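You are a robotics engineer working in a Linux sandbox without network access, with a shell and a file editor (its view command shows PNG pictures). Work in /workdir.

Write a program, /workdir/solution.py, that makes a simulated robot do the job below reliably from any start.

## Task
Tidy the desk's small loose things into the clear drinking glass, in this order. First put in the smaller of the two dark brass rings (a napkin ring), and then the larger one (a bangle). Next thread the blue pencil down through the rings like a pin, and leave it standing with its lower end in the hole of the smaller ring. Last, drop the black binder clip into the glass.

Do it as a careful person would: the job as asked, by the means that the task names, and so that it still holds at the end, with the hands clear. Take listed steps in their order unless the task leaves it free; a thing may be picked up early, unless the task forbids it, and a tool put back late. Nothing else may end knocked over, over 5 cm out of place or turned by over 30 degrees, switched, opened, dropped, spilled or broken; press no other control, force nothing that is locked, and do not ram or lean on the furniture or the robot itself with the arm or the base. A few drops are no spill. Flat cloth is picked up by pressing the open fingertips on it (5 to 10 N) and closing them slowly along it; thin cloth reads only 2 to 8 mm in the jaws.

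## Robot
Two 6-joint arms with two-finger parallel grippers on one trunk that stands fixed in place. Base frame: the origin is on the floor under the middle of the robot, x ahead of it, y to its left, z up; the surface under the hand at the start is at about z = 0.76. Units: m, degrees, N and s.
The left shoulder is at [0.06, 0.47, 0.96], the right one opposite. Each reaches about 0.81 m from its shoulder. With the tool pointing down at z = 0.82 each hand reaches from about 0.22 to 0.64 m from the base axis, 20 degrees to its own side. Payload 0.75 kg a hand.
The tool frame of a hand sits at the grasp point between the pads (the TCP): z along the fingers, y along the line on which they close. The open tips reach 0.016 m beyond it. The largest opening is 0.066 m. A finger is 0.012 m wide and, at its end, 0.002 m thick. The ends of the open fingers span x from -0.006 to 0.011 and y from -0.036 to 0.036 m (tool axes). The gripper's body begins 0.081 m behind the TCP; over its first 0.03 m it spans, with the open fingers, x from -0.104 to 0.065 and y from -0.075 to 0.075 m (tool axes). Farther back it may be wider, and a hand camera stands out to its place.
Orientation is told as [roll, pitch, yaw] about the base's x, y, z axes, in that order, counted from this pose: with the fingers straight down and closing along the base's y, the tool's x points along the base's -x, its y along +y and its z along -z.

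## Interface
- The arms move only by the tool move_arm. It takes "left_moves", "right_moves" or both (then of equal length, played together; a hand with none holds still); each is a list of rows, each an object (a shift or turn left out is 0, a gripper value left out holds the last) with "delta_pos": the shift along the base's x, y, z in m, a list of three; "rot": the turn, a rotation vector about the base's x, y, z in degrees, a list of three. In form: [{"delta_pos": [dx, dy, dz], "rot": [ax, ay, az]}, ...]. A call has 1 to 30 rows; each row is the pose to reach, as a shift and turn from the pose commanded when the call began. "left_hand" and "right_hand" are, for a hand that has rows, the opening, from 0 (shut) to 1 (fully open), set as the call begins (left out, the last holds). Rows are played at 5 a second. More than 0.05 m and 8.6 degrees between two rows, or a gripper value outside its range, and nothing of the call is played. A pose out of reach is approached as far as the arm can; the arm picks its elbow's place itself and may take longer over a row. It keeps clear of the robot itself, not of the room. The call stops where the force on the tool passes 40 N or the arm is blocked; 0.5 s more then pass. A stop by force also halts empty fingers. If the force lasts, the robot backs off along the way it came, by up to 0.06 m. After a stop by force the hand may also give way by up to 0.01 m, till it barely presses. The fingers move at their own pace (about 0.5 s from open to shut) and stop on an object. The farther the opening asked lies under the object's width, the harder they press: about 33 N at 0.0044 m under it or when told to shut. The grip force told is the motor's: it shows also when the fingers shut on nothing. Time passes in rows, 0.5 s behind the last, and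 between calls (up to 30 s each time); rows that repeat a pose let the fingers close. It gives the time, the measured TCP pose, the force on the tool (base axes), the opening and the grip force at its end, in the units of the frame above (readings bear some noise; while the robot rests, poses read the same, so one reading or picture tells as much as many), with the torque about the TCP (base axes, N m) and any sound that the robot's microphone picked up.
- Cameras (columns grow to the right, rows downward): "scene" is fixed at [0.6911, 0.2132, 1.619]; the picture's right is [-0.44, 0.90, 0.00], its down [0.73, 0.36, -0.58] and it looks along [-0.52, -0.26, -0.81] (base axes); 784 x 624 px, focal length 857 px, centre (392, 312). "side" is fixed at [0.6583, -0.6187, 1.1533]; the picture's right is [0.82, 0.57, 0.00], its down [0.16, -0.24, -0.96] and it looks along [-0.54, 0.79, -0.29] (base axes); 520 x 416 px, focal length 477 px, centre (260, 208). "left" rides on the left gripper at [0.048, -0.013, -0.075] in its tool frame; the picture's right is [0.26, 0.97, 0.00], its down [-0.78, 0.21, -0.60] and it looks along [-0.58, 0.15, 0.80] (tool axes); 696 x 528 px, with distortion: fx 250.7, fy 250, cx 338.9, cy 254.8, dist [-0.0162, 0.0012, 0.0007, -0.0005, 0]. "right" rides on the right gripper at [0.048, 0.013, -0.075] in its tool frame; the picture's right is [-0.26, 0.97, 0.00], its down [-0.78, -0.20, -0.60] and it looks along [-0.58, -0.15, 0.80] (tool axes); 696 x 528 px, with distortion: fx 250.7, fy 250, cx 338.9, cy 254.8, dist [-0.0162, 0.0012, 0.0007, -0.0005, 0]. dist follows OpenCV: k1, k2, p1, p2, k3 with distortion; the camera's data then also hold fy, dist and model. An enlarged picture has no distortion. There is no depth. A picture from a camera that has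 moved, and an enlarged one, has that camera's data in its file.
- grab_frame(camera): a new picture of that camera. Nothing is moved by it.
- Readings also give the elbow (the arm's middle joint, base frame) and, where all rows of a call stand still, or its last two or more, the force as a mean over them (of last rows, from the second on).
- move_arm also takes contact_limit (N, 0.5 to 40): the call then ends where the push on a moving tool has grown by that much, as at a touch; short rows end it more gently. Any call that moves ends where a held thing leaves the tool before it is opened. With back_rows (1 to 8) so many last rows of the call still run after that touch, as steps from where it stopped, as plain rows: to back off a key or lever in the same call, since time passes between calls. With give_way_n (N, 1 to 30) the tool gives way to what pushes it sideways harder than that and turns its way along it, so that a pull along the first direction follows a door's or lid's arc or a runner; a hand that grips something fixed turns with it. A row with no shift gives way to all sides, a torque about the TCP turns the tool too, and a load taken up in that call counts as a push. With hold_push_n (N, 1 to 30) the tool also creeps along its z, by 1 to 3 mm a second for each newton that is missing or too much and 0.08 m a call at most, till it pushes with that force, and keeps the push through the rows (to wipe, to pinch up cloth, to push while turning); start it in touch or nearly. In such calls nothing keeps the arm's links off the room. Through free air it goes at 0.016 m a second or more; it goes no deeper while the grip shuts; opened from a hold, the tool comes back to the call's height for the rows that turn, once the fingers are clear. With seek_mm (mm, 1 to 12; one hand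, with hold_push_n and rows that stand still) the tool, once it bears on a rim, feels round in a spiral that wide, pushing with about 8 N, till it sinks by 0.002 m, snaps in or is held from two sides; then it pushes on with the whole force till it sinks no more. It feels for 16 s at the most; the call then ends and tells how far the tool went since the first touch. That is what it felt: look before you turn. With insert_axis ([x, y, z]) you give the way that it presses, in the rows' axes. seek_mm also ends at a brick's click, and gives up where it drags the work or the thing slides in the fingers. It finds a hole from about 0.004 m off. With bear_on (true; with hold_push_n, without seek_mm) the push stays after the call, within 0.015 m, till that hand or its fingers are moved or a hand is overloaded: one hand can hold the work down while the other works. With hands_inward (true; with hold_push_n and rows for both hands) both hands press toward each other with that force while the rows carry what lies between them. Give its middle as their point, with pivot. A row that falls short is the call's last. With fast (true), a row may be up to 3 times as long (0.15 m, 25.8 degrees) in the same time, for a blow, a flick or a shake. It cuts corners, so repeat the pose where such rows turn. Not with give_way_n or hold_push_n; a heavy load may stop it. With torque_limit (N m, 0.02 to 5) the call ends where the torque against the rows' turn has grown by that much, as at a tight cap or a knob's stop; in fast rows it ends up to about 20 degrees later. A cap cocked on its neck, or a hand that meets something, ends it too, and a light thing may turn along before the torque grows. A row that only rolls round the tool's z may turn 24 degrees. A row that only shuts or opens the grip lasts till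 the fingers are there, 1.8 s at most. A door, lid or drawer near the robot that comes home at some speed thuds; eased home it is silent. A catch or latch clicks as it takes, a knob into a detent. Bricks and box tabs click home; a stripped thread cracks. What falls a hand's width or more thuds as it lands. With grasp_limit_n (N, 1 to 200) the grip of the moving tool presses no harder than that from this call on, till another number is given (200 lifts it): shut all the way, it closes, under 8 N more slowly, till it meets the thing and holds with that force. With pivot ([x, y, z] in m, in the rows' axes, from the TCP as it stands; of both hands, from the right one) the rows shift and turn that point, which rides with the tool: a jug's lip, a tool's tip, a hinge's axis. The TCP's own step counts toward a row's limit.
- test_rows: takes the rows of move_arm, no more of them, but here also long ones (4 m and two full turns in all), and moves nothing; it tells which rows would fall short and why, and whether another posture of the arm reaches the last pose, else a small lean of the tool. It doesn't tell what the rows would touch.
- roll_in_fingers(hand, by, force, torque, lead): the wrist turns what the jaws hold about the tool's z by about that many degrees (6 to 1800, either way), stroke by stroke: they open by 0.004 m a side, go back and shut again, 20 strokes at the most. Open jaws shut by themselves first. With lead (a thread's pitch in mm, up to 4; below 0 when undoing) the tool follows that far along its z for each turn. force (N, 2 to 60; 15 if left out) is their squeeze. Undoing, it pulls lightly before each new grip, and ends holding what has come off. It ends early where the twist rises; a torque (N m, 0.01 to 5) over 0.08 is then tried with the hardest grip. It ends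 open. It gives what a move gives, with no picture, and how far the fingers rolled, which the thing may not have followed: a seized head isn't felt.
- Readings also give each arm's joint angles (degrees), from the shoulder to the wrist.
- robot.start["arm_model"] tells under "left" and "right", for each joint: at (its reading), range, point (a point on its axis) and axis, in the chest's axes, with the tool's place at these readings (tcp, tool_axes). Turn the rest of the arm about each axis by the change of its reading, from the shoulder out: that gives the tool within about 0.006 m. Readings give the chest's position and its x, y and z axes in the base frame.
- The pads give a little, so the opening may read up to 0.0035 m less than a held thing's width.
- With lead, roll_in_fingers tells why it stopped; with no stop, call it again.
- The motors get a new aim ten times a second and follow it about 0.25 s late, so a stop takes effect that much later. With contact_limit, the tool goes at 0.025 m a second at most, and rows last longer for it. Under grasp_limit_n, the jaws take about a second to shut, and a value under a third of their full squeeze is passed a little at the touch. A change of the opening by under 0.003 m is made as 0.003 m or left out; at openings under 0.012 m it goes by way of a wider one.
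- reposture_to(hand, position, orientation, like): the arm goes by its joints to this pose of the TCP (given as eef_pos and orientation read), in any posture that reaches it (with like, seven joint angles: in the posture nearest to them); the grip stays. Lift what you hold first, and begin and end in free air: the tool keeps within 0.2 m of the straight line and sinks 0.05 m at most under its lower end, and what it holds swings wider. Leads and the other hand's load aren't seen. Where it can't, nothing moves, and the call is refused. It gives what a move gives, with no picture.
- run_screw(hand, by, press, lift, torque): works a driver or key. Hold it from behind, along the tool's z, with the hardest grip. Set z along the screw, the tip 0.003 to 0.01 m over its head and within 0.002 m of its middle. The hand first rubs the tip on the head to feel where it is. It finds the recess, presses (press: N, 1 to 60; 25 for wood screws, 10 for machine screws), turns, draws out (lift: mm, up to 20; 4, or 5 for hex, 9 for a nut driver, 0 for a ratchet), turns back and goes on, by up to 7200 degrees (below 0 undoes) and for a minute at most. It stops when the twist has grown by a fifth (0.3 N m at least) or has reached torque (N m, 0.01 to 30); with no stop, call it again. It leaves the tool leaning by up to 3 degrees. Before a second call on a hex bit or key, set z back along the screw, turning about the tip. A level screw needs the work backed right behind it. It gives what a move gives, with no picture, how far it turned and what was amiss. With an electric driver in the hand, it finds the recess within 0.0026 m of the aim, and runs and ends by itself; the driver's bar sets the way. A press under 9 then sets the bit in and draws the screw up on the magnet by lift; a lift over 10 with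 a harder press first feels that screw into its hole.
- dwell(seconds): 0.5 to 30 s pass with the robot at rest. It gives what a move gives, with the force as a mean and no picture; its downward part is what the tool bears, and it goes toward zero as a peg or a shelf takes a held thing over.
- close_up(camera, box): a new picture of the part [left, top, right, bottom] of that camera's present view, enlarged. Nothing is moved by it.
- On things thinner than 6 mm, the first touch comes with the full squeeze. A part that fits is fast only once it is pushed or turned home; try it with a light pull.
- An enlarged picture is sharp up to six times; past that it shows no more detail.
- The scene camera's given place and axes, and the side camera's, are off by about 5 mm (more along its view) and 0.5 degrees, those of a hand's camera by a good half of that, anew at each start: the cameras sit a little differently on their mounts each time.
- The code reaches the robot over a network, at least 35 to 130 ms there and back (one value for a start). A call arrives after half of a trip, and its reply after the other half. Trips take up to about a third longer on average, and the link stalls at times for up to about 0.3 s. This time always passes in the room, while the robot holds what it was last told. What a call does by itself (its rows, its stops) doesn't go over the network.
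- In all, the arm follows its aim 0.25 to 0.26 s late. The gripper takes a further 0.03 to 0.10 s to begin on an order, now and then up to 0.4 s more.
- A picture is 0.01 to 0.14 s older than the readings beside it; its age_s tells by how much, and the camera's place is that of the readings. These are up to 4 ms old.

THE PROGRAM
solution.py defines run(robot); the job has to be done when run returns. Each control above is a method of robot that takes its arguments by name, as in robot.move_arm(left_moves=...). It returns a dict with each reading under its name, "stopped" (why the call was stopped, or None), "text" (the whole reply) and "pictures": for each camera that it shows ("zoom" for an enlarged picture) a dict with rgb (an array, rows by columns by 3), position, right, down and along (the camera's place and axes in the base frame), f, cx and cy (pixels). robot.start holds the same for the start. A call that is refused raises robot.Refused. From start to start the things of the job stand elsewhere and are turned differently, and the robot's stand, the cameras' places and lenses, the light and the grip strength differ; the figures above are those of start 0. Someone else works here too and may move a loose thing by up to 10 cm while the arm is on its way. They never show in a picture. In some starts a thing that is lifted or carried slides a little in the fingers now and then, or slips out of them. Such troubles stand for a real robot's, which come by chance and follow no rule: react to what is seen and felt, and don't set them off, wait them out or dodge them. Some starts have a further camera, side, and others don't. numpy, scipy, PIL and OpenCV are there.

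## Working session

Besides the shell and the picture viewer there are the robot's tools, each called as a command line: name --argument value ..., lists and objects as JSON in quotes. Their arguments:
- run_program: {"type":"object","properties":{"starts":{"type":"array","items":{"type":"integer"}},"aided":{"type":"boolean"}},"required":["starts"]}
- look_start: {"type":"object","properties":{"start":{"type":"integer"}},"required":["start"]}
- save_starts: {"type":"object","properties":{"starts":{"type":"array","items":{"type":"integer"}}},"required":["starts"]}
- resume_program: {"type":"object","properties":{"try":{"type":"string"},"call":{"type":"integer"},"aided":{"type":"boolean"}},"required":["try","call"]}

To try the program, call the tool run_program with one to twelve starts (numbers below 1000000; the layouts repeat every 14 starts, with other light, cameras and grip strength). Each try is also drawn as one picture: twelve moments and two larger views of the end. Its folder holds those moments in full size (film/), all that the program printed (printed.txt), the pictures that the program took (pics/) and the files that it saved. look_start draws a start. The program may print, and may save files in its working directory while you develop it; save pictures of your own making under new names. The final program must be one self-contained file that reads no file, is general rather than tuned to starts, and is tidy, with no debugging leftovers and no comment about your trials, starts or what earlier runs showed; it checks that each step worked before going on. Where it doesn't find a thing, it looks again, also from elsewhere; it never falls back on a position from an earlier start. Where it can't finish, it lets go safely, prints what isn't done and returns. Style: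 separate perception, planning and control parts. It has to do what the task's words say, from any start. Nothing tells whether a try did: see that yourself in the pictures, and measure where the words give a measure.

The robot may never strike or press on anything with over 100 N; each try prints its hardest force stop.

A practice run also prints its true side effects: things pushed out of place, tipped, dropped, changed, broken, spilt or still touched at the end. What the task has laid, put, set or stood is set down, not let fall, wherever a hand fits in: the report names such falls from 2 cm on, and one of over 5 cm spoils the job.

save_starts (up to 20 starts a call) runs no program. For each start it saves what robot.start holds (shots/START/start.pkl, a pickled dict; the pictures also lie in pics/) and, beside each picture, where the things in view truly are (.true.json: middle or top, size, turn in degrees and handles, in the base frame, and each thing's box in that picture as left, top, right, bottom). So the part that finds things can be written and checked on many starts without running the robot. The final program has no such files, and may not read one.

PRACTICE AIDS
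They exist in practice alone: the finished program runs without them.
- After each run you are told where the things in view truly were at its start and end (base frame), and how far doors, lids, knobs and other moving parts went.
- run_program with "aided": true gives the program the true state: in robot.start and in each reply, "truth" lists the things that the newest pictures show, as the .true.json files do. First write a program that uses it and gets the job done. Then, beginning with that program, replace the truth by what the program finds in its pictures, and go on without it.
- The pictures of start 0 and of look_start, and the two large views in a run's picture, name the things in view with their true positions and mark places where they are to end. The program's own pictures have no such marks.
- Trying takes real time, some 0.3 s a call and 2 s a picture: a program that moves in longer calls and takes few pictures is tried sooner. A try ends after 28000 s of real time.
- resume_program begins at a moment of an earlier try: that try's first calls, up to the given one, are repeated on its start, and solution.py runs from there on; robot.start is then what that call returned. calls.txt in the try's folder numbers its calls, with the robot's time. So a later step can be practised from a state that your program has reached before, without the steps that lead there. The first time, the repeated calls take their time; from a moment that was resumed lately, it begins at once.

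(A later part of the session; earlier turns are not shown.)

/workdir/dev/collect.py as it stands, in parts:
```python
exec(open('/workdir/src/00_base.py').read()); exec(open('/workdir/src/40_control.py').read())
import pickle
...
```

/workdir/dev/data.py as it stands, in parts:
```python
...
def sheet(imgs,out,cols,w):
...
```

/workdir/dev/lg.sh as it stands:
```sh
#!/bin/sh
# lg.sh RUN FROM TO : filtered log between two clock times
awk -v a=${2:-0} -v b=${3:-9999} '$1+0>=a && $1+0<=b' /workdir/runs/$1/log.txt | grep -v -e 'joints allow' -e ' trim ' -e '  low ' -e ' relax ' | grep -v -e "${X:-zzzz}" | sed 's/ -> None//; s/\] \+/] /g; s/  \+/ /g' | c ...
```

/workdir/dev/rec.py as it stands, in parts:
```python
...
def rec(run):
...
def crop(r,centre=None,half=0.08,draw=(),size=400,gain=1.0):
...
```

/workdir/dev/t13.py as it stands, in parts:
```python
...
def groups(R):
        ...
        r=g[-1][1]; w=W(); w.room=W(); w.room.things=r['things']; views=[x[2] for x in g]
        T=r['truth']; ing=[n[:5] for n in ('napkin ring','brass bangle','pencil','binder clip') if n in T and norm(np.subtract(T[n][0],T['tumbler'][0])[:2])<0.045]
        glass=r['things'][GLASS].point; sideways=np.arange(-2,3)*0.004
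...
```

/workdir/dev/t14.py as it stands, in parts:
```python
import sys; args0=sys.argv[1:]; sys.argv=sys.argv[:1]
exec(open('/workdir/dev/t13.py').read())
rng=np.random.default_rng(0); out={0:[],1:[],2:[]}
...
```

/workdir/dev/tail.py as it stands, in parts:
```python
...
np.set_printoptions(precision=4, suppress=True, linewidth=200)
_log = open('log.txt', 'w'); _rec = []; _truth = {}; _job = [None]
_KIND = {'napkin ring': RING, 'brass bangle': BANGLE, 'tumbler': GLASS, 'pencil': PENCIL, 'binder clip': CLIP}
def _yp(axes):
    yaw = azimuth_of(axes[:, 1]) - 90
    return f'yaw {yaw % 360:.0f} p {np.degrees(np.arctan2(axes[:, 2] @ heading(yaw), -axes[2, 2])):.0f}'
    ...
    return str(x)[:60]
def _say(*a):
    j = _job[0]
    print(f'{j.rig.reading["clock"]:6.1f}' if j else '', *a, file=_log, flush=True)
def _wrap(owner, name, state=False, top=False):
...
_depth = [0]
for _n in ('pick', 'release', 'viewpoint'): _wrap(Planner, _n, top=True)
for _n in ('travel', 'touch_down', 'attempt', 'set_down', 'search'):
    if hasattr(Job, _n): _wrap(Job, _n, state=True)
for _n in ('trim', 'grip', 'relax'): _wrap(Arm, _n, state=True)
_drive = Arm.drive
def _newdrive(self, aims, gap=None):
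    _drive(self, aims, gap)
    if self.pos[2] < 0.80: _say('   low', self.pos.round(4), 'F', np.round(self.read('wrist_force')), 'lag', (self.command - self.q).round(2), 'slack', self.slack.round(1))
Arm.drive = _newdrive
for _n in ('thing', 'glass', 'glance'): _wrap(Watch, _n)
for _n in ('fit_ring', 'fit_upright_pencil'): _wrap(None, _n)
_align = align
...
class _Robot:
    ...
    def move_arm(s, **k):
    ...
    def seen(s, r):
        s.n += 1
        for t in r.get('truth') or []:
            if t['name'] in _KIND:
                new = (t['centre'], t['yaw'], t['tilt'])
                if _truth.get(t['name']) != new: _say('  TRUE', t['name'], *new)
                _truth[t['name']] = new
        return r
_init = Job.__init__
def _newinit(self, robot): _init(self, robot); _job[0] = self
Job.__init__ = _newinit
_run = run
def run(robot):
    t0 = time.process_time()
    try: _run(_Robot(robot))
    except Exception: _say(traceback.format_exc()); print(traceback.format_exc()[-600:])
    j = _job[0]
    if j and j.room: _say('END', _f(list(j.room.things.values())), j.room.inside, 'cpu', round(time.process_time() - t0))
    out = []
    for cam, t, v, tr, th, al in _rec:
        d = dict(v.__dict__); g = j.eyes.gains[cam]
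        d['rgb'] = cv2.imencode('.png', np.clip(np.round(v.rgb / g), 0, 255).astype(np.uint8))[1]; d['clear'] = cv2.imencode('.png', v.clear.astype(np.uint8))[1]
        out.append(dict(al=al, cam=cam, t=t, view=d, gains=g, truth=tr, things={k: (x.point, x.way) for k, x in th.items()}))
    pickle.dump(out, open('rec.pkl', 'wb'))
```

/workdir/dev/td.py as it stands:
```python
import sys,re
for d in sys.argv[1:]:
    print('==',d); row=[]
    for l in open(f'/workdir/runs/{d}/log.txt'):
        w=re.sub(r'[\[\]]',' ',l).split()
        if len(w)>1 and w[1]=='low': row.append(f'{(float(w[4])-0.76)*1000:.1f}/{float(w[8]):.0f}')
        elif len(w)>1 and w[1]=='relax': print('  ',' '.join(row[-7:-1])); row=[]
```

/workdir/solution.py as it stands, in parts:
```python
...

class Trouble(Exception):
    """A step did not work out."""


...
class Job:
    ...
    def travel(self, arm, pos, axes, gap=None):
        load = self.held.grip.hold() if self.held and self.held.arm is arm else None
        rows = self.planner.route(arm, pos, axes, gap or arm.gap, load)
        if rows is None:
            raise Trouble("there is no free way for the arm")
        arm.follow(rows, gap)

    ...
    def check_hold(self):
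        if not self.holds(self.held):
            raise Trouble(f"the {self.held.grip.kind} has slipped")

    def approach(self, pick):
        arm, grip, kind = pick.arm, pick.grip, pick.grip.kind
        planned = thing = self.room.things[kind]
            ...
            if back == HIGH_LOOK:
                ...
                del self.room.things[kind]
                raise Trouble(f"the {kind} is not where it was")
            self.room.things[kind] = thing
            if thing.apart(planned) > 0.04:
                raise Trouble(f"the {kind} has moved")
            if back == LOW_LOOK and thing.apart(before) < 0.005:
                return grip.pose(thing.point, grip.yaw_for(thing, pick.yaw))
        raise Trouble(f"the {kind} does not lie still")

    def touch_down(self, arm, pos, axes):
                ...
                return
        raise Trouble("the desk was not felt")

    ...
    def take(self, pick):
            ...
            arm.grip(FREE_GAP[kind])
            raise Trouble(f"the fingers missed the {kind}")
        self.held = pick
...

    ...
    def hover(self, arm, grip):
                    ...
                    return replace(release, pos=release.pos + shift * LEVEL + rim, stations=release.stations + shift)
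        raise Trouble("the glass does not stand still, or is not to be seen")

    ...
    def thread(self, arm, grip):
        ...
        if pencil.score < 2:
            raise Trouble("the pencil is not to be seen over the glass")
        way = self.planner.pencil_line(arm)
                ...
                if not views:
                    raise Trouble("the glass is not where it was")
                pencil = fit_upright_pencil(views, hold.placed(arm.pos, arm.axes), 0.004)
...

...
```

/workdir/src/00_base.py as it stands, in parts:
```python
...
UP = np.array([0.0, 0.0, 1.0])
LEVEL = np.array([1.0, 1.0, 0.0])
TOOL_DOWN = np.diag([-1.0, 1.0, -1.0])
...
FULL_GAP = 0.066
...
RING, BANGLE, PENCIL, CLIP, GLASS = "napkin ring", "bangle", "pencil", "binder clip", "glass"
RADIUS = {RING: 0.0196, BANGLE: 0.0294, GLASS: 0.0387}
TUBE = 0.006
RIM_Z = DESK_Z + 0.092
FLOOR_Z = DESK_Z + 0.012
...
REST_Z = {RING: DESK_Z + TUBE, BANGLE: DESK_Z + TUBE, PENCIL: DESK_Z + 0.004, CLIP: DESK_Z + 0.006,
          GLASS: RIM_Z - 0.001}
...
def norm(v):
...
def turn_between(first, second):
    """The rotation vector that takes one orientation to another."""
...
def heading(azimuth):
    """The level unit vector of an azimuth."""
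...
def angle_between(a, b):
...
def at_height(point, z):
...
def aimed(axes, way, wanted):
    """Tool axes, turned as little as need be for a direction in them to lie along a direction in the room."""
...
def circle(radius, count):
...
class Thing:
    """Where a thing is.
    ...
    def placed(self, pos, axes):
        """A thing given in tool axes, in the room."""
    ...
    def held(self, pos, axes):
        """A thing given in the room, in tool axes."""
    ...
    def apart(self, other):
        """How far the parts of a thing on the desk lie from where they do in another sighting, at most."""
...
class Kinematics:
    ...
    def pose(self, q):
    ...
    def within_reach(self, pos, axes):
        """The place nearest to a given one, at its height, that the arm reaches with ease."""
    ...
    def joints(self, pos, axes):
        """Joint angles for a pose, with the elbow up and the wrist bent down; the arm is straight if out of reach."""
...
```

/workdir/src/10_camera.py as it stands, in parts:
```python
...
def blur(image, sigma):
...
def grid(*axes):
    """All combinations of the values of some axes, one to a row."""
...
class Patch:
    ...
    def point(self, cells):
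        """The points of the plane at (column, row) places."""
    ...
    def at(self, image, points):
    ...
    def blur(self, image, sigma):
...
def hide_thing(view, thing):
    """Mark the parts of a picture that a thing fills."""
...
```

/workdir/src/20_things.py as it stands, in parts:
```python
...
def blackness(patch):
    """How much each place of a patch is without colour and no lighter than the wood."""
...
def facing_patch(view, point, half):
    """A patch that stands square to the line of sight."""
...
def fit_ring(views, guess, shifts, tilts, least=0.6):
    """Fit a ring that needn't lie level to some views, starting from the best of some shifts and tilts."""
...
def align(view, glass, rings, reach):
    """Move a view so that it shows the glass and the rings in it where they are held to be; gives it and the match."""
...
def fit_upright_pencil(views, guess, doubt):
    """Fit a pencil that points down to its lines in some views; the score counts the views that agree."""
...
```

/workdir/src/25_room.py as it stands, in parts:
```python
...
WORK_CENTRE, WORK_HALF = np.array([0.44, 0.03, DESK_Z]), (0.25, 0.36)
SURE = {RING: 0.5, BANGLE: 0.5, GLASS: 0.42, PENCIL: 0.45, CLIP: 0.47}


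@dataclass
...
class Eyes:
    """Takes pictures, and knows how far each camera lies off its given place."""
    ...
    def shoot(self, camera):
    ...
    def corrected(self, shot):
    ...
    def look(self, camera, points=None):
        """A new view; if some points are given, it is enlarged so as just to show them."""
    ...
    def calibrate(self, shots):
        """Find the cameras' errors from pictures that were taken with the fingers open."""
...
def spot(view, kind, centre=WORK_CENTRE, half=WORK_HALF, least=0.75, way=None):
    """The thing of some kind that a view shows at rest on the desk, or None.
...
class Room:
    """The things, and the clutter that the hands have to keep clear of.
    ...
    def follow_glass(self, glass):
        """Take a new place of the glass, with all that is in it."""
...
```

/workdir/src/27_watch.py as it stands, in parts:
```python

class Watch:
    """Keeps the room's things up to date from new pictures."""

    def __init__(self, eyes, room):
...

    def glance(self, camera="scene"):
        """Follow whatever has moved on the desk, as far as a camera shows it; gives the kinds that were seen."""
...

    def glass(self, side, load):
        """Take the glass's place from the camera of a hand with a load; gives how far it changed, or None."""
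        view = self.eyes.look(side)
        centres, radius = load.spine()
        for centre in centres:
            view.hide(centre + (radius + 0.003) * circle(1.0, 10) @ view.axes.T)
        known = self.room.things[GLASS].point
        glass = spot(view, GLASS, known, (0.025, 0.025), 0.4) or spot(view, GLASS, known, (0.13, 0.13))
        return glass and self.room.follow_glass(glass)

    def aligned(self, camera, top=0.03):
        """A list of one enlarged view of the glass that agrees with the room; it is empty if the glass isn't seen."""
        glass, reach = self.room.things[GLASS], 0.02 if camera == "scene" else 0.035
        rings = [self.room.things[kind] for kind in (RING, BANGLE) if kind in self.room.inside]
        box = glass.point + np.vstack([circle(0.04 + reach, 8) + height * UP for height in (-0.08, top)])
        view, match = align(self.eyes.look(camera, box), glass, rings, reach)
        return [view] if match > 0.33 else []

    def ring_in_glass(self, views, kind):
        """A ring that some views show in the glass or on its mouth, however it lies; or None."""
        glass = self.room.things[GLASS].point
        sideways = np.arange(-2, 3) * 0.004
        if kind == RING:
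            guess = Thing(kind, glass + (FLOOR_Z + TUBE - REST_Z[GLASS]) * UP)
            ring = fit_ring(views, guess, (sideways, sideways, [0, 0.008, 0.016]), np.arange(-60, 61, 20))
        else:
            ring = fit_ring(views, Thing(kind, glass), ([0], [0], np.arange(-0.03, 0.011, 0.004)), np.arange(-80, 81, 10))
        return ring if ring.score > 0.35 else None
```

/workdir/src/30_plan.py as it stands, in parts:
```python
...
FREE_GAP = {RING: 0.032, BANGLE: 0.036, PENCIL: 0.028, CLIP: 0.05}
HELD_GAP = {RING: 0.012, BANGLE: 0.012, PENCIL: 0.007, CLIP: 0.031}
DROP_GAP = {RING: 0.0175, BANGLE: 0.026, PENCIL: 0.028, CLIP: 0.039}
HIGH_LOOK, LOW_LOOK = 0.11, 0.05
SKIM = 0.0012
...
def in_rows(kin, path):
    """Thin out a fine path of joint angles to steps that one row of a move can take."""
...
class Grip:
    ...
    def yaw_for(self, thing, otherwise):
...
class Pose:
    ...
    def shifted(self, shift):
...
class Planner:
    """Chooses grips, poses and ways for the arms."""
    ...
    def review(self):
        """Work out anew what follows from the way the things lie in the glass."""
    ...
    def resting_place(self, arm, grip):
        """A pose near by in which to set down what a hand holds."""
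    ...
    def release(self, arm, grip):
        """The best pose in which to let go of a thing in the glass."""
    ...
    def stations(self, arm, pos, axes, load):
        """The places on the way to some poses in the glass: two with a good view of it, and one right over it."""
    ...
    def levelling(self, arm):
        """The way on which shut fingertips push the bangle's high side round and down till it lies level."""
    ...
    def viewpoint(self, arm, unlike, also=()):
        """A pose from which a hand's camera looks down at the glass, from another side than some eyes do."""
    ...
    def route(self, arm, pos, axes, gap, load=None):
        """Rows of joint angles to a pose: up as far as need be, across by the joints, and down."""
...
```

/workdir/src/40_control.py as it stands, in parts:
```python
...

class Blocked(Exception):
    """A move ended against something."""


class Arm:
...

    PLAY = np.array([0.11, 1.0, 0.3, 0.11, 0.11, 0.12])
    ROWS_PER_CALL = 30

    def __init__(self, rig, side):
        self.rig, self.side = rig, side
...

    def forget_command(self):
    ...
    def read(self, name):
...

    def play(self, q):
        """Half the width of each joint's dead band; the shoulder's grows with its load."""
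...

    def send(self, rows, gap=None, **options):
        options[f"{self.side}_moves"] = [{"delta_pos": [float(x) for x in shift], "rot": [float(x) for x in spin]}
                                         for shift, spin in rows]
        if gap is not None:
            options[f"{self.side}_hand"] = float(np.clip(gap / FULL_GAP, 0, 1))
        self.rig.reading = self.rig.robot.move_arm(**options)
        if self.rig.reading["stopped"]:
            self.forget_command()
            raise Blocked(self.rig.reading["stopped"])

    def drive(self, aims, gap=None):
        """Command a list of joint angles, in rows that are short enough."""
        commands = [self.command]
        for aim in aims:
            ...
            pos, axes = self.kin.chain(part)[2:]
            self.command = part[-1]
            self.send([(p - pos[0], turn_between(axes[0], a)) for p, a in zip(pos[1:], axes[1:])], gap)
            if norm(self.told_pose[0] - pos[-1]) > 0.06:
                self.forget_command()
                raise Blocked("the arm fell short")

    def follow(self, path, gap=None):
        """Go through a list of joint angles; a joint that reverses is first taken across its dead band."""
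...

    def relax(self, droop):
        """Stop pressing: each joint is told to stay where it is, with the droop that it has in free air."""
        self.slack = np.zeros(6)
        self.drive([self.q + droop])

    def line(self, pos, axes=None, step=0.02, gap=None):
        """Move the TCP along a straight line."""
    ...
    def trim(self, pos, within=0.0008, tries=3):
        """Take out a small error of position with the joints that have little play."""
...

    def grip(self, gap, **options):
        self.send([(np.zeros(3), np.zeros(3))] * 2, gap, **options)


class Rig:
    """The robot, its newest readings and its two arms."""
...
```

```bash
cd /workdir && python - <<'E'
def sub(path, old, new, count=1):
    s=open(path).read(); assert s.count(old)>=1, (path, old); open(path,'w').write(s.replace(old,new,count))
C='src/40_control.py'
sub(C,'''class Blocked(Exception):
    """A move ended against something."""
''','''class Trouble(Exception):
    """A step did not work out."""
''')
sub(C,'''        self.rig.reading = self.rig.robot.move_arm(**options)
        if self.rig.reading["stopped"]:
            self.forget_command()
            raise Blocked(self.rig.reading["stopped"])
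''','''        try:
            self.rig.reading = self.rig.robot.move_arm(**options)
        except self.rig.robot.Refused as refusal:
            raise Trouble(f"a move was refused: {refusal}") from refusal
        if self.rig.reading["stopped"]:
            self.forget_command()
            raise Trouble(f"a move was stopped: {self.rig.reading['stopped']}")
''')
sub(C,'''            self.command = part[-1]
            self.send([(p - pos[0], turn_between(axes[0], a)) for p, a in zip(pos[1:], axes[1:])], gap)
''','''            self.send([(p - pos[0], turn_between(axes[0], a)) for p, a in zip(pos[1:], axes[1:])], gap)
            self.command = part[-1]
''')
sub(C,'raise Blocked("the arm fell short")','raise Trouble("the arm fell short")')
sub(C,'''    def relax(self, droop):
        """Stop pressing: each joint is told to stay where it is, with the droop that it has in free air."""
        self.slack = np.zeros(6)
        self.drive([self.q + droop])

''','')
sub(C,'''    def grip(self, gap, **options):
        self.send([(np.zeros(3), np.zeros(3))] * 2, gap, **options)
''','''    def feel(self, places, step=0.004):
        """Go down through some places in short steps; tells whether the hand came to bear on something first.

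        If so it stops pressing: each joint is told to stay where it is, with the droop that it has in free air.
        """
        droop = self.droop
        for place in places:
            for _ in range(int(norm(place - self.pos) / step) + 3):
                before, left = self.pos, norm(place - self.pos)
                if left < 0.002:
                    break
                self.line(before + min(step / left, 1) * (place - before))
                if norm(place - self.pos) > left - step / 2 and self.read("wrist_force")[2] > self.BEARING:
                    self.slack = np.zeros(6)
                    self.drive([self.q + droop])
                    return True
        return False

    def rise(self, height):
        self.line(self.kin.within_reach(self.pos + height * UP, self.axes), step=0.012)

    def grip(self, gap):
        self.send([(np.zeros(3), np.zeros(3))] * 2, gap)
''')
sub(C,'''    ROWS_PER_CALL = 30
''','''    ROWS_PER_CALL = 30
    BEARING = 11.5
''')
sub(C,'''    def send(self, rows, gap=None, **options):
        options[f"{self.side}_moves"] = [{"delta_pos": [float(x) for x in shift], "rot": [float(x) for x in spin]}
                                         for shift, spin in rows]
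''','''    def send(self, rows, gap=None):
        options = {f"{self.side}_moves": [{"delta_pos": shift.tolist(), "rot": spin.tolist()} for shift, spin in rows]}
''')

W='src/27_watch.py'
s=open(W).read()
a=s.index('    def glass(self, side, load):')
s=s[:a]+'''    def glass(self, side, load):
        """Take the glass's place from the camera of a hand over it; gives how far it changed, or None."""
        view = self.eyes.look(side)
        if load:
            hide_thing(view, load)
        known = self.room.things[GLASS].point
        glass = spot(view, GLASS, known, (0.025, 0.025), 0.4) or spot(view, GLASS, known, (0.13, 0.13))
        return glass and self.room.follow_glass(glass)

    def aligned(self, camera, kinds, top):
        """A list of one enlarged view of the glass and some height over it; it is empty if the glass isn't seen.

        The view is brought into agreement with the glass and with some kinds of ring in it.
        """
        glass, reach = self.room.things[GLASS], 0.02 if camera == "scene" else 0.035
        rings = [self.room.things[kind] for kind in kinds if kind in self.room.inside]
        box = glass.point + np.vstack([circle(0.04 + reach, 8) + height * UP for height in (-0.08, top)])
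        view, match = align(self.eyes.look(camera, box), glass, rings, reach)
        return [view] if match > (0.36, 0.3, 0.27)[len(rings)] else []

    def in_glass(self, views, kind):
        """Note how some views show a thing in the glass or on its mouth, or that they don't."""
        rim = self.room.things[GLASS].point
        floor = rim + (FLOOR_Z - REST_Z[GLASS]) * UP
        if kind == RING:
            sideways = np.arange(-2, 3) * 0.004
            thing = fit_ring(views, Thing(kind, floor + TUBE * UP), (sideways, sideways, [0, 0.008, 0.016]),
                             np.arange(-60, 61, 20))
        elif kind == BANGLE:
            thing = fit_ring(views, Thing(kind, rim), ([0], [0], np.arange(-0.03, 0.011, 0.004)), np.arange(-80, 81, 10))
        elif kind == PENCIL:
            thing = fit_upright_pencil(views, fit_upright_pencil(views, Thing(kind, floor, -UP), 0.02), 0.008)
        else:
            thing = fit_dark_lump(views, kind, floor)
        if thing.score > IN_GLASS[kind] and norm((thing.point - rim)[:2]) < RADIUS[GLASS]:
            self.room.things[kind] = thing
            self.room.inside.add(kind)
'''
s=s.replace('''

class Watch:''','''

class Watch:''')
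open(W,'w').write(s)
sub('src/25_room.py','''SURE = {RING: 0.5, BANGLE: 0.5, GLASS: 0.42, PENCIL: 0.45, CLIP: 0.47}
''','''SURE = {RING: 0.5, BANGLE: 0.5, GLASS: 0.42, PENCIL: 0.45, CLIP: 0.47}
IN_GLASS = {RING: 0.38, BANGLE: 0.33, PENCIL: 1.5, CLIP: 0.4}
''')
open('src/20_things.py','a').write('''

def fit_dark_lump(views, kind, floor):
    """The place over the glass's floor that is blackest in all of some views."""
    sideways = np.arange(-0.027, 0.028, 0.003)
    places = grid(sideways, sideways, np.arange(0.006, 0.1, 0.003))
    places = floor + places[np.hypot(places[:, 0], places[:, 1]) < 0.028]
    patches = [facing_patch(view, floor + 0.05 * UP, 0.08) for view in views]
    scores = np.min([patch.at(patch.blur(blackness(patch), 0.005), places) for patch in patches], axis=0)
    return Thing(kind, places[np.argmax(scores)], UP, float(scores.max()))
''')
E
cat > src/45_hands.py <<'E'


class Hands:
    """What the hands can do; each move is planned from the room as it is known, and steered by new pictures."""

    PARK = (0.3, 0.42, 1.06)
    RIM_SEEMS_LOWER = 0.004

    def __init__(self, rig, room, watch, planner):
        self.rig, self.room, self.watch, self.planner = rig, room, watch, planner
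        self.held = None

    # ---- Travelling

    def load(self, arm):
        """The thing that an arm holds, in tool axes; or None."""
        return self.held.grip.hold() if self.held and self.held.arm is arm else None

    def travel(self, arm, pos, axes, gap=None):
        """Take a hand to a pose through free air; the last rows go by the droop that the arm has near their end."""
        rows = self.planner.route(arm, pos, axes, arm.gap if gap is None else gap, self.load(arm))
        if rows is None:
            raise Trouble("there is no free way for the arm")
        for part in np.split(rows, [-4] if len(rows) > 7 else []):
            arm.follow(part, gap)

    def park(self):
        """Take the empty hands out of the way, the one that is farther from the glass first."""
        for arm in sorted(self.rig.arms.values(), key=lambda arm: -norm(arm.pos - self.room.things[GLASS].point)):
            if not self.load(arm) and norm(arm.pos - arm.on_own_side(self.PARK)) > 0.03:
                self.travel(arm, arm.on_own_side(self.PARK), TOOL_DOWN)

    def post(self, observer, unlike, also=()):
        """Take an empty hand to where its camera sees the glass from another side than some eyes do."""
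        view = self.planner.viewpoint(observer, unlike, also)
        if not np.isfinite(view.cost):
            raise Trouble("the hand can't look at the glass")
        self.travel(observer, view.pos, view.axes, FULL_GAP)

    def two_views(self, observer, kinds, top, also=()):
        """Views of the glass from two sides; the observer's is the last."""
        views, tried = [], [self.planner.scene_eye]
        for _ in range(3):
            self.post(observer, tried, also)
            views = views or self.watch.aligned("scene", kinds, top)
            views += self.watch.aligned(observer.side, kinds, top)
            if len(views) > 1:
                return views
            if not views:
                self.watch.glance()
            tried = [*tried, observer.pos] if views else [observer.pos]
        raise Trouble("the glass is not to be seen from two sides")

    # ---- On the desk

    @staticmethod
    def grips(pick):
        """Whether the jaws' opening is that of the thing."""
        return abs(pick.arm.gap - HELD_GAP[pick.grip.kind]) < (0.0045 if pick.grip.kind == PENCIL else 0.006)

    def check_hold(self):
        if self.held and not self.grips(self.held):
            raise Trouble(f"the {self.held.grip.kind} has slipped")

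    def approach(self, pick):
        """Come nearer to a thing till two looks agree on where it is; gives the pose in which to grip it."""
        arm, grip, kind = pick.arm, pick.grip, pick.grip.kind
        planned = thing = self.room.things[kind]
        for back in (HIGH_LOOK, LOW_LOOK, LOW_LOOK, LOW_LOOK):
            pos, axes = grip.pose(thing.point, grip.yaw_for(thing, pick.yaw))
            lookout = arm.kin.within_reach(pos - back * axes[:, 2], axes)
            if back == HIGH_LOOK:
                self.travel(arm, lookout, axes, FREE_GAP[kind])
            else:
                arm.line(lookout, axes)
            before, thing = thing, self.watch.thing(arm.side, kind)
            if thing is None:
                del self.room.things[kind]
                raise Trouble(f"the {kind} is not where it was")
            self.room.things[kind] = thing
            if thing.apart(planned) > 0.04:
                raise Trouble(f"the {kind} has moved")
            if back == LOW_LOOK and thing.apart(before) < 0.005:
                return grip.pose(thing.point, grip.yaw_for(thing, pick.yaw))
        raise Trouble(f"the {kind} does not lie still")

    @staticmethod
    def touch_down(arm, pos, axes):
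        """Feel for the desk at a pose, and leave the fingertips just over it."""
        arm.line(pos + 0.022 * UP, axes)
        arm.trim(pos + 0.022 * UP)
        arm.line(pos + 0.009 * UP, step=0.007)
        if not arm.feel([arm.pos - 0.025 * UP]):
            raise Trouble("the desk was not felt")
        arm.trim(at_height(pos, arm.pos[2] + SKIM), within=0.0005)

    def take(self, pick):
        """Pick a thing up; jaws that stick on the desk are eased off it."""
        arm, kind = pick.arm, pick.grip.kind
        self.touch_down(arm, *self.approach(pick))
        arm.grip(0.0)
        for _ in range(4):
            if arm.gap > HELD_GAP[kind] + 0.006:
                arm.rise(0.002)
        if not self.grips(pick):
            arm.grip(FREE_GAP[kind])
            raise Trouble(f"the fingers missed the {kind}")
        self.held = pick
        del self.room.things[kind]
        arm.rise(0.03)
        self.check_hold()

    def let_go(self, gap):
        self.check_hold()
        arm, self.held = self.held.arm, None
        arm.grip(gap)

    def set_down(self, place):
        arm, grip = self.held.arm, self.held.grip
        self.travel(arm, arm.kin.within_reach(place.pos + 0.04 * UP, place.axes), place.axes)
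        self.touch_down(arm, place.pos, place.axes)
        self.let_go(FREE_GAP[grip.kind])
        self.room.things[grip.kind] = grip.hold().placed(place.pos, place.axes)
        arm.rise(0.04)

    def empty(self):
        """Set down whatever is still in the fingers."""
        if self.held and self.held.arm.gap > 0.002:
            self.park()
            place = self.planner.resting_place(self.held.arm, self.held.grip)
            if not np.isfinite(place.cost):
                raise Trouble(f"there is no place to set the {self.held.grip.kind} down")
            self.held = self.held if self.grips(self.held) else self.held
            self.set_down(place)
        self.held = None

    # ---- In the glass

    def hover(self, arm, plan, gap=None):
        """Bring a hand over the glass by a plan's stations; gives the plan, at the place where that hand sees it."""
        for _ in range(4):
            goal, planned = plan(), self.room.things[GLASS].point
            if not np.isfinite(goal.cost):
                raise Trouble("the hand can't get into the glass")
            shift, load = np.zeros(3), self.load(arm)
            for count, station in enumerate([*goal.stations, *goal.stations[-1:].repeat(3, axis=0)]):
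                if count:
                    arm.line(station + shift, goal.axes)
                else:
                    self.travel(arm, station, goal.axes, gap)
                if count >= 2:
                    arm.trim(station + shift)
                self.check_hold()
                change = self.watch.glass(arm.side, load and load.placed(arm.pos, arm.axes))
                if change is None:
                    self.watch.glance()
                    break
                rim = self.room.things[GLASS].point
                shift = (rim - planned) * LEVEL
                if norm(shift) > 0.03 or count and change > 0.012:
                    break
                if count >= 2 and change < 0.003:
                    return goal.shifted(shift + np.clip(rim[2] + self.RIM_SEEMS_LOWER - REST_Z[GLASS], -0.003, 0.008) * UP)
        raise Trouble("the glass does not stand still, or is not to be seen")

    @staticmethod
    def back_out(arm, goal):
        for station in goal.stations[:0:-1]:
            arm.line(station, goal.axes, step=0.012)

    def put_in(self):
        """Lower a ring or the clip into the glass, and let it go."""
        arm, grip = self.held.arm, self.held.grip
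        goal = self.hover(arm, partial(self.planner.release, arm, grip))
        halfway = (goal.pos + goal.stations[-1]) / 2
        try:
            arm.line(halfway, goal.axes, step=0.008)
            arm.trim(halfway)
            arm.line(goal.pos, step=0.006)
            arm.trim(goal.pos, within=0.0015, tries=2)
            self.let_go(DROP_GAP[grip.kind])
        finally:
            self.back_out(arm, goal)

    def level_bangle(self):
        """Push a bangle that is wedged aslant in the glass level."""
        self.park()
        arm = min(self.rig.arms.values(), key=lambda arm: self.planner.levelling(arm).cost)
        goal = self.hover(arm, partial(self.planner.levelling, arm), 0.0)
        try:
            arm.line(goal.inward[0], goal.axes, step=0.008)
            arm.trim(goal.inward[0])
            arm.feel(goal.inward[1:])
        finally:
            arm.rise(0.015)
            self.back_out(arm, goal)

    def thread(self):
        """Steer the pencil down its line, by the other hand's camera and the scene camera, and let it go."""
        arm, grip, line = self.held.arm, self.held.grip, self.planner.line
        observer, hold, rings = self.rig.other(arm), grip.hold(), (RING, BANGLE)
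        goal = self.planner.release(arm, grip)
        if not np.isfinite(goal.cost) or line.score < 0:
            raise Trouble("the pencil has no way into the rings")
        self.travel(arm, goal.stations[0], goal.axes)
        views = self.two_views(observer, rings, 0.2, [(goal.pos, goal.axes)])
        pencil = fit_upright_pencil(views, hold.placed(arm.pos, arm.axes), 0.015)
        if pencil.score < 2 or norm(self.room.things[RING].point - line.point) > 0.02:
            raise Trouble("the pencil is not to be seen over the glass")
        try:
            for back in (0.1, 0.05, 0.022, -0.002):
                tip = self.room.things[RING].point - back * line.way
                for _ in range(3):
                    hold = pencil.held(arm.pos, arm.axes)
                    axes = aimed(arm.axes, hold.way, line.way) if angle_between(pencil.way, line.way) > 2.5 else arm.axes
                    arm.line(tip - axes @ hold.point, axes, step=0.01)
                    arm.trim(tip - arm.axes @ hold.point, within=0.0015, tries=2)
                    self.check_hold()
                    views = self.watch.aligned("scene", rings, 0.15) + self.watch.aligned(observer.side, rings, 0.15)
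                    if not views:
                        raise Trouble("the glass is not where it was")
                    pencil = fit_upright_pencil(views, hold.placed(arm.pos, arm.axes), 0.004)
                    if norm((pencil.point - tip) * [1, 1, 0.5]) < 0.004:
                        break
            self.let_go(DROP_GAP[PENCIL])
        finally:
            if self.held and self.grips(self.held):
                arm.line(arm.pos - max(RIM_Z + 0.03 - hold.placed(arm.pos, arm.axes).point[2], 0) * line.way)
            else:
                arm.line(arm.pos - 0.07 * arm.axes[:, 2])
        self.travel(arm, arm.on_own_side(self.PARK), TOOL_DOWN)
E
cat > src/50_job.py <<'E'


# ======================================================================================
# The job
# ======================================================================================


class Job:
    """Puts the things into the glass one by one, and looks how each has come to lie before going on."""

    ORDER = (RING, BANGLE, PENCIL, CLIP)
    LOOKOUTS = ((0.31, 0.2, 1.04), (0.47, 0.2, 1.04), (0.36, 0.32, 1.04), (0.4, 0.12, 1.02))
    TRIES, MENDS = 10, 3

    def __init__(self, robot):
        self.rig = Rig(robot)
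        self.eyes = Eyes(self.rig)
        self.room = self.survey()
        self.watch, self.planner = Watch(self.eyes, self.room), Planner(self.rig, self.room, self.eyes)
        self.hands = Hands(self.rig, self.room, self.watch, self.planner)

    def survey(self):
        """Look at the desk from above with all cameras, till every thing is found."""
        shots = list(self.eyes.first)
        for count, place in enumerate(self.LOOKOUTS):
            for arm in self.rig.arms.values():
                arm.follow(in_rows(arm.kin, np.linspace(arm.q, arm.kin.joints(arm.on_own_side(place), TOOL_DOWN), 40)))
            shots += [self.eyes.shoot(camera) for camera in self.eyes.gains]
            things = self.eyes.calibrate(shots) if count else {}
            if len(things) == len(SURE):
                break
        if GLASS not in things:
            raise Trouble("the glass was not found")
        return Room([self.eyes.corrected(shot) for shot in shots], things)

    def inspect(self, kind):
        """Look into the glass for a thing, and at what it may have shifted there."""
        glass = self.room.things[GLASS].point
        near, far = sorted(self.rig.arms.values(), key=lambda arm: norm(arm.pos - glass))
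        try:
            views = self.hands.two_views(near, (RING,), 0.1)
        except Trouble:
            self.hands.park()
            views = self.hands.two_views(far, (RING,), 0.1)
        for other in {kind} | self.room.inside - {RING}:
            self.watch.in_glass(views, other)
        self.planner.review()

    def locate(self, kind):
        """Find a thing: in the glass if it has left the desk, else on the desk, from elsewhere if need be."""
        if kind not in self.room.things:
            self.inspect(kind)
        if kind in self.room.inside:
            return
        self.hands.park()
        self.watch.glance()
        for place in self.LOOKOUTS:
            for arm in self.rig.arms.values():
                if kind not in self.room.things:
                    self.hands.travel(arm, arm.on_own_side(place), TOOL_DOWN, FULL_GAP)
                    self.watch.glance(arm.side)
                    self.hands.park()
        if kind not in self.room.things:
            raise Trouble(f"the {kind} was not found")

    def bring(self, kind):
        """Take a thing into the glass, or to a place on the desk from which it can be taken there."""
        self.planner.review()
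        pick = self.planner.pick(kind)
        if not np.isfinite(pick.cost):
            raise Trouble(f"the {kind} can't be reached")
        self.planner.failed.append(pick)
        self.hands.take(pick)
        if pick.relay:
            self.hands.set_down(pick.relay)
        else:
            self.deliver(self.hands.thread if kind == PENCIL else self.hands.put_in)
        self.planner.failed.pop()

    def deliver(self, action):
        """Bring what is held into the glass; if that fails with the thing still in hand, look again and try anew."""
        try:
            action()
        except Trouble as trouble:
            self.hands.check_hold()
            if not self.hands.held:
                raise
            print(f"{trouble}; trying again")
            self.hands.park()
            self.watch.glance()
            self.planner.review()
            action()

    def fault(self, kind):
        """What is wrong with the way a thing lies; or None."""
        if kind not in self.room.inside:
            return f"the {kind} is not in the glass"
        thing, ring = self.room.things[kind], self.room.things[RING]
        if kind == PENCIL:
            crossing = thing.point + thing.way * (ring.point - thing.point)[2] / thing.way[2]
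            if norm(crossing - ring.point) > RADIUS[RING] - TUBE / 2 or thing.point[2] > ring.point[2] + 2 * TUBE:
                return "the pencil's end is not in the napkin ring"
        elif thing.point[2] > self.room.things[GLASS].point[2]:
            return f"the {kind} lies on the mouth of the glass"
        return None

    def do(self, kind):
        mends = 0
        for _ in range(self.TRIES):
            try:
                self.hands.empty()
                self.locate(kind)
                if kind not in self.room.inside:
                    self.bring(kind)
                elif kind == BANGLE and mends < self.MENDS and angle_between(self.room.things[kind].way, UP) > 18:
                    mends += 1
                    self.hands.level_bangle()
                    self.inspect(kind)
                else:
                    break
            except Trouble as trouble:
                print(trouble)
        if self.fault(kind):
            raise Trouble(self.fault(kind))

    def finish(self):
        """Leave the hands empty and clear of everything."""
        for _ in range(3):
            try:
                self.hands.empty()
                self.hands.park()
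                return
            except Trouble as trouble:
                print(trouble)


def run(robot):
    job = Job(robot)
    try:
        for kind in job.ORDER:
            job.do(kind)
    except Trouble as trouble:
        print(f"Given up: {trouble}")
    finally:
        job.finish()
    for fault in filter(None, map(job.fault, job.ORDER)):
        print(f"Not done: {fault}")
E
python - <<'E'
def sub(path, old, new, count=1):
    s=open(path).read(); assert s.count(old)>=1, (path, old); open(path,'w').write(s.replace(old,new,count))
sub('/workdir/src/45_hands.py','''            self.held = self.held if self.grips(self.held) else self.held
''','')
sub('/workdir/src/40_control.py','''    def play(self, q):''','''    def on_own_side(self, place):
        """A place that is given for the left arm, mirrored for the right one."""
        return np.array(place) * [1, np.sign(self.kin.shoulder[1]), 1]

    def play(self, q):''')
E
cat dev/mk.sh
```

```text
#!/bin/sh
cd /workdir; if [ "$1" = final ]; then cat src/*.py > solution.py; else cat src/*.py dev/tail.py > solution.py; fi; python -c "import ast;ast.parse(open('solution.py').read())"; python -m pyflakes solution.py 2>/dev/null | head
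```

```bash
cd /workdir && python - <<'E'
def sub(path, old, new, count=1):
    s=open(path).read(); assert s.count(old)>=1, (path, old); open(path,'w').write(s.replace(old,new,count))
H='src/45_hands.py'
sub(H,'''        self.check_hold()
        arm, self.held = self.held.arm, None''','''        arm, self.held = self.held.arm, None''')
sub(H,'''            self.let_go(DROP_GAP[grip.kind])''','''            self.check_hold()
            self.let_go(DROP_GAP[grip.kind])''')
sub(H,'''        arm, grip, line = self.held.arm, self.held.grip, self.planner.line
        observer, hold, rings = self.rig.other(arm), grip.hold(), (RING, BANGLE)
        goal = self.planner.release(arm, grip)
        if not np.isfinite(goal.cost) or line.score < 0:
            raise Trouble("the pencil has no way into the rings")
        self.travel(arm, goal.stations[0], goal.axes)
        views = self.two_views(observer, rings, 0.2, [(goal.pos, goal.axes)])
        pencil = fit_upright_pencil(views, hold.placed(arm.pos, arm.axes), 0.015)
        if pencil.score < 2 or norm(self.room.things[RING].point - line.point) > 0.02:
            raise Trouble("the pencil is not to be seen over the glass")
        try:
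            for back in (0.1, 0.05, 0.022, -0.002):
                tip = self.room.things[RING].point - back * line.way
''','''        arm, grip = self.held.arm, self.held.grip
        observer, hold, rings = self.rig.other(arm), grip.hold(), (RING, BANGLE)
        goal, planned = self.planner.release(arm, grip), self.planner.line
        if not np.isfinite(goal.cost):
            raise Trouble("the pencil can't be brought upright over the glass")
        self.travel(arm, goal.stations[0], goal.axes)
        views = self.two_views(observer, (RING,), 0.2, [(goal.pos, goal.axes)])
        self.watch.in_glass(views, BANGLE)
        self.planner.review()
        pencil, line = fit_upright_pencil(views, hold.placed(arm.pos, arm.axes), 0.015), self.planner.line
        if pencil.score < 2 or norm(line.point - planned.point) > 0.02:
            raise Trouble("the pencil is not to be seen over the glass")
        try:
            for back in (0.1, 0.05, 0.022, -0.002):
                tip = line.point - back * line.way
''')
J='src/50_job.py'
sub(J,'''        if self.fault(kind):
            raise Trouble(self.fault(kind))
''','''        if kind not in self.room.inside:
            raise Trouble(f"the {kind} could not be brought into the glass")
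''')
s=open(J).read(); a=s.index('def run(robot):')
s=s[:a]+'''def run(robot):
    try:
        job = Job(robot)
    except Trouble as trouble:
        print(f"Nothing is done: {trouble}")
        return
    try:
        for kind in job.ORDER:
            job.do(kind)
    except Trouble as trouble:
        print(f"Given up: {trouble}")
    finally:
        job.finish()
    for fault in filter(None, map(job.fault, job.ORDER)):
        print(f"Not done: {fault}")
'''
open(J,'w').write(s)
T='dev/tail.py'
sub(T,'''for _n in ('travel', 'touch_down', 'attempt', 'set_down', 'search'):
    if hasattr(Job, _n): _wrap(Job, _n, state=True)
for _n in ('trim', 'grip', 'relax'): _wrap(Arm, _n, state=True)''','''for _n in ('travel', 'set_down', 'hover', 'level_bangle', 'thread', 'put_in', 'take', 'two_views'): _wrap(Hands, _n, state=True)
for _n in ('bring', 'inspect'): _wrap(Job, _n)
for _n in ('trim', 'grip', 'feel'): _wrap(Arm, _n, state=True)''')
sub(T,"for _n in ('pick', 'release', 'viewpoint')","for _n in ('pick', 'release', 'viewpoint', 'levelling', 'pencil_line')")
sub(T,"if self.pos[2] < 0.80: _say","if self.pos[2] < 0.80 or (self.gap < 0.002 and self.pos[2] < 0.89): _say")
sub(T,"('fit_ring', 'fit_upright_pencil')","('fit_ring', 'fit_upright_pencil', 'fit_dark_lump')")
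sub(T,'''                _truth[t['name']] = new
''','''                _truth[t['name']] = new
            elif 'centre' in t:
                old = _others.setdefault(t['name'], [])
                if all(norm(np.subtract(t['centre'], c)) > 0.0015 for c in old):
                    if old and _job[0] and getattr(_job[0], 'room', None): _say('  OTHER', t['name'], t['centre'], t.get('tilt'))
                    old.append(t['centre'])
''')
sub(T,"_job = [None]","_job = [None]; _others = {}")
sub(T,'''def _newinit(self, robot): _init(self, robot); _job[0] = self''','''def _newinit(self, robot):
    self.rig = Rig(robot); self.room = None; _job[0] = self; _init(self, robot)''')
sub(T,'''def _say(*a):
    j = _job[0]
    print(''','''def _say(*a):
    j = _job[0]
    _print(''')
sub(T,'''def _yp(axes):''','''_print = print
def print(*a):
    _print(*a); _say('PRINT', *a)
def _yp(axes):''')
sub(T,"    except Exception: _say(traceback.format_exc()); print(","    except Exception: _say(traceback.format_exc()); _print(")
E
sed -i "s/-e ' relax '/-e 'zzzz'/" dev/lg.sh; sed -i "s/w\[1\]=='relax'/w[1]=='feel'/" dev/td.py; sh dev/mk.sh; cat > dev/t15.py <<'E'
import sys; args0=sys.argv[1:]; sys.argv=sys.argv[:1]
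exec(open('/workdir/dev/t13.py').read())
for run in args0:
    R=rec(run)
    for g in groups(R):
        r=g[-1][1]; views=[x[2] for x in g]
        if len(g)<2: continue
        T=r['truth']; ing=[n[:5] for n in ('napkin ring','brass bangle','pencil','binder clip') if n in T and norm(np.subtract(T[n][0],T['tumbler'][0])[:2])<0.045]
        rim=r['things'][GLASS].point; floor=rim+(FLOOR_Z-REST_Z[GLASS])*UP
        c=fit_dark_lump(views,CLIP,floor); txt=f'clip {c.score:.2f} {(1000*(c.point-rim)).round()}'
        if 'binde' in ing: txt+=f" true {(1000*(np.array(T['binder clip'][0])-at_height(np.array(T['tumbler'][0]),0.851))).round()}"
        if 'penci' in ing and T['pencil'][0][2]<0.857 or 'penci' not in ing:
            p1=fit_upright_pencil(views,Thing(PENCIL,floor,-UP),0.02); p=fit_upright_pencil(views,p1,0.008)
            txt+=f' | pen {p.score} {(1000*(p1.point-floor)).round()} {(1000*(p.point-floor)).round()} lean {angle_between(p.way,-UP):.0f}'
            if 'penci' in ing:
                cc,yaw,tilt=T['pencil']; w=heading(yaw)*np.cos(np.radians(tilt))-UP*np.sin(np.radians(tilt))
                txt+=f" true {(1000*(np.array(cc)+0.086*w-at_height(np.array(T['tumbler'][0]),FLOOR_Z))).round()} {90-tilt}"
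        print(run[4:],[x[0] for x in g],len(ing),txt)
E
python dev/t15.py 023_start0 023_start2 023_start3 023_start4 023_start5 023_start6 | grep -v "\] 3 clip [^|]*$"
```

```text
start0 [7, 8] 1 clip 0.49 [  0.  -0. -73.] | pen 0.0 [0. 0. 0.] [0. 0. 0.] lean 0
start0 [16, 17] 2 clip 0.31 [  3.   3. -70.] | pen 0.0 [0. 0. 0.] [0. 0. 0.] lean 0
start0 [34, 35] 3 clip 0.49 [  3.   6. -73.] | pen 2.0 [ 6. -7. 13.] [ 8. -8.  8.] lean 24 true [-19.   0.  -8.] 5
start0 [45, 46] 4 clip 0.70 [  0.  -9. -16.] true [  7.  -5. -44.] | pen 2.0 [-3. -7. 23.] [-3. -7. 23.] lean 23 true [-18.  -0.  -7.] 6
start2 [6, 7] 1 clip 0.63 [ 21. -15. -46.] | pen 1.0 [71. 15.  5.] [64. 10.  4.] lean 9
start2 [15, 16] 2 clip 0.39 [  6.  27. -25.] | pen 2.0 [ -4.  81. -29.] [ -5.  75. -10.] lean 89
start2 [36, 37] 3 clip 0.43 [ 12.  18. -40.] | pen 2.0 [-6.  0. 20.] [-5. -0. 22.] lean 29 true [-14.   8.   0.] 31
start2 [45, 46] 4 clip 0.58 [ -3.  -0. -25.] true [ 3.  1. -6.] | pen 2.0 [-11.   6.   7.] [-11.   6.   7.] lean 30 true [-14.   7.  -0.] 30
start3 [9, 10] 1 clip 0.60 [  3.   0. -70.] | pen 0.0 [46. 34. 57.] [46. 34. 57.] lean 53
start3 [36, 37] 2 clip 0.46 [-24. -12. -73.] | pen 0.0 [-25. 115. 138.] [-25. 115. 138.] lean 38
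start3 [51, 52] 3 clip 0.36 [  0.  -3. -70.] | pen 2.0 [15. -7.  7.] [15. -7.  7.] lean 27 true [-5. -2. -7.] 12
start3 [63, 64] 4 clip 0.48 [  6.  -3. -73.] true [ 11.   8. -42.] | pen 2.0 [11.  9.  6.] [11.  9.  6.] lean 27 true [-11.  -5.  -8.] 8
start4 [6, 7] 1 clip 0.32 [ -6.   0. -67.] | pen 2.0 [-49.  72. -26.] [-49.  74. -12.] lean 87
start4 [14, 15] 2 clip 0.34 [ 12. -15. -73.] | pen 2.0 [  1.  67. -27.] [  1.  69. -13.] lean 87
start4 [30, 31] 3 clip 0.38 [  6.  21. -40.] | pen 2.0 [-12.   1.   6.] [-15.   3.   4.] lean 30 true [-7. -4. -3.] 23
start4 [38, 39] 4 clip 0.54 [ -6.   6. -19.] true [ -1.   6. -11.] | pen 2.0 [-12.  -0.   6.] [-17.  -1.   4.] lean 30 true [-11.  -3.  -1.] 26
start5 [6, 7] 1 clip 0.38 [  0.  -9. -43.] | pen 1.0 [14. 56. 14.] [14. 57. 14.] lean 28
start5 [15, 16] 2 clip 0.42 [-24.  12. -58.] | pen 1.0 [ 8. 58. 17.] [ 7. 56. 16.] lean 32
start5 [30, 31] 3 clip 0.35 [ -9.   9. -67.] | pen 2.0 [-16.  12.  -3.] [-16.  12.  -2.] lean 18 true [-7.  2. -1.] 15
start5 [42, 43] 4 clip 0.76 [ -3.  -3. -28.] true [  2. -12. -13.] | pen 2.0 [-18.   3. -12.] [-16.   3.  -7.] lean 19 true [-5.  3. -2.] 14
start6 [6, 7] 1 clip 0.35 [  6.  -0. -64.] | pen 1.0 [-46.  -3.  10.] [-57.  -4.  12.] lean 16
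start6 [14, 15] 2 clip 0.40 [-18. -21. -73.] | pen 2.0 [-89.  12. -69.] [-89.  12. -69.] lean 46
```

```bash
cd /workdir && cat > dev/t16.py <<'E'
import sys; args0=sys.argv[1:]; sys.argv=sys.argv[:1]
exec(open('/workdir/dev/t13.py').read())
ims=[]
def true_pencil(T):
    cc,yaw,tilt=T['pencil']; e=np.arcsin(min((cc[2]-0.7725)/0.086,1)); w=heading(yaw)*np.cos(e)-UP*np.sin(e)
    return Thing(PENCIL,np.array(cc)+0.086*w,w)
for run in args0:
    R=rec(run); G=groups(R)
    g=[g for g in G if len(g)==2][-1]
    r=g[-1][1]; T=r['truth']; rim=r['things'][GLASS].point; off=rim-at_height(np.array(T['tumbler'][0]),0.851)
    views=[x[2] for x in g]; floor=rim+(FLOOR_Z-REST_Z[GLASS])*UP
    p=fit_upright_pencil(views,fit_upright_pencil(views,Thing(PENCIL,floor,-UP),0.02),0.008); tp=true_pencil(T); tp.point+=off
    cr=lambda t:t.point+t.way*(floor[2]+0.006-t.point[2])/t.way[2]
    print(run,(1000*(cr(p)-floor)).round(),(1000*(cr(tp)-floor)).round(),p.way.round(2),tp.way.round(2),'ring',(1000*(r['things'][RING].point-floor)).round(),(1000*(np.array(T['napkin ring'][0])+off-floor)).round())
    for i,r,v in g:
        r=dict(r,view=v); ims.append(crop(r,rim-0.01*UP,0.085,[p,np.array([T['binder clip'][0]+off])],size=380,gain=1.5))
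sheet(ims,'/workdir/v/a.png',4,380)
E
python dev/t16.py 023_start0 023_start2 023_start3 023_start4 023_start5
```

```text
023_start0 [  4. -10.   6.] [  3. -11.   6.] [ 0.35 -0.18 -0.92] [ 0.36 -0.19 -0.91] ring [1. 0. 7.] [1. 0. 6.]
023_start2 [-12.   6.   6.] [-12.   6.   6.] [-0.43  0.27 -0.86] [-0.43  0.29 -0.85] ring [-1.  3.  6.] [-3.  2.  6.]
023_start3 [12.  9.  6.] [13. -1.  6.] [ 0.42  0.16 -0.89] [ 0.45  0.07 -0.89] ring [ 2. -2.  8.] [ 4. -2.  6.]
023_start4 [-15.  -1.   6.] [-11.  -3.   6.] [-0.5   0.05 -0.86] [-0.48  0.04 -0.88] ring [-3.  3.  3.] [-3.  1.  6.]
023_start5 [-12.   4.   6.] [-12.   1.   6.] [-0.32 -0.09 -0.94] [-0.33 -0.11 -0.94] ring [0. 1. 7.] [-1.  0.  6.]
```

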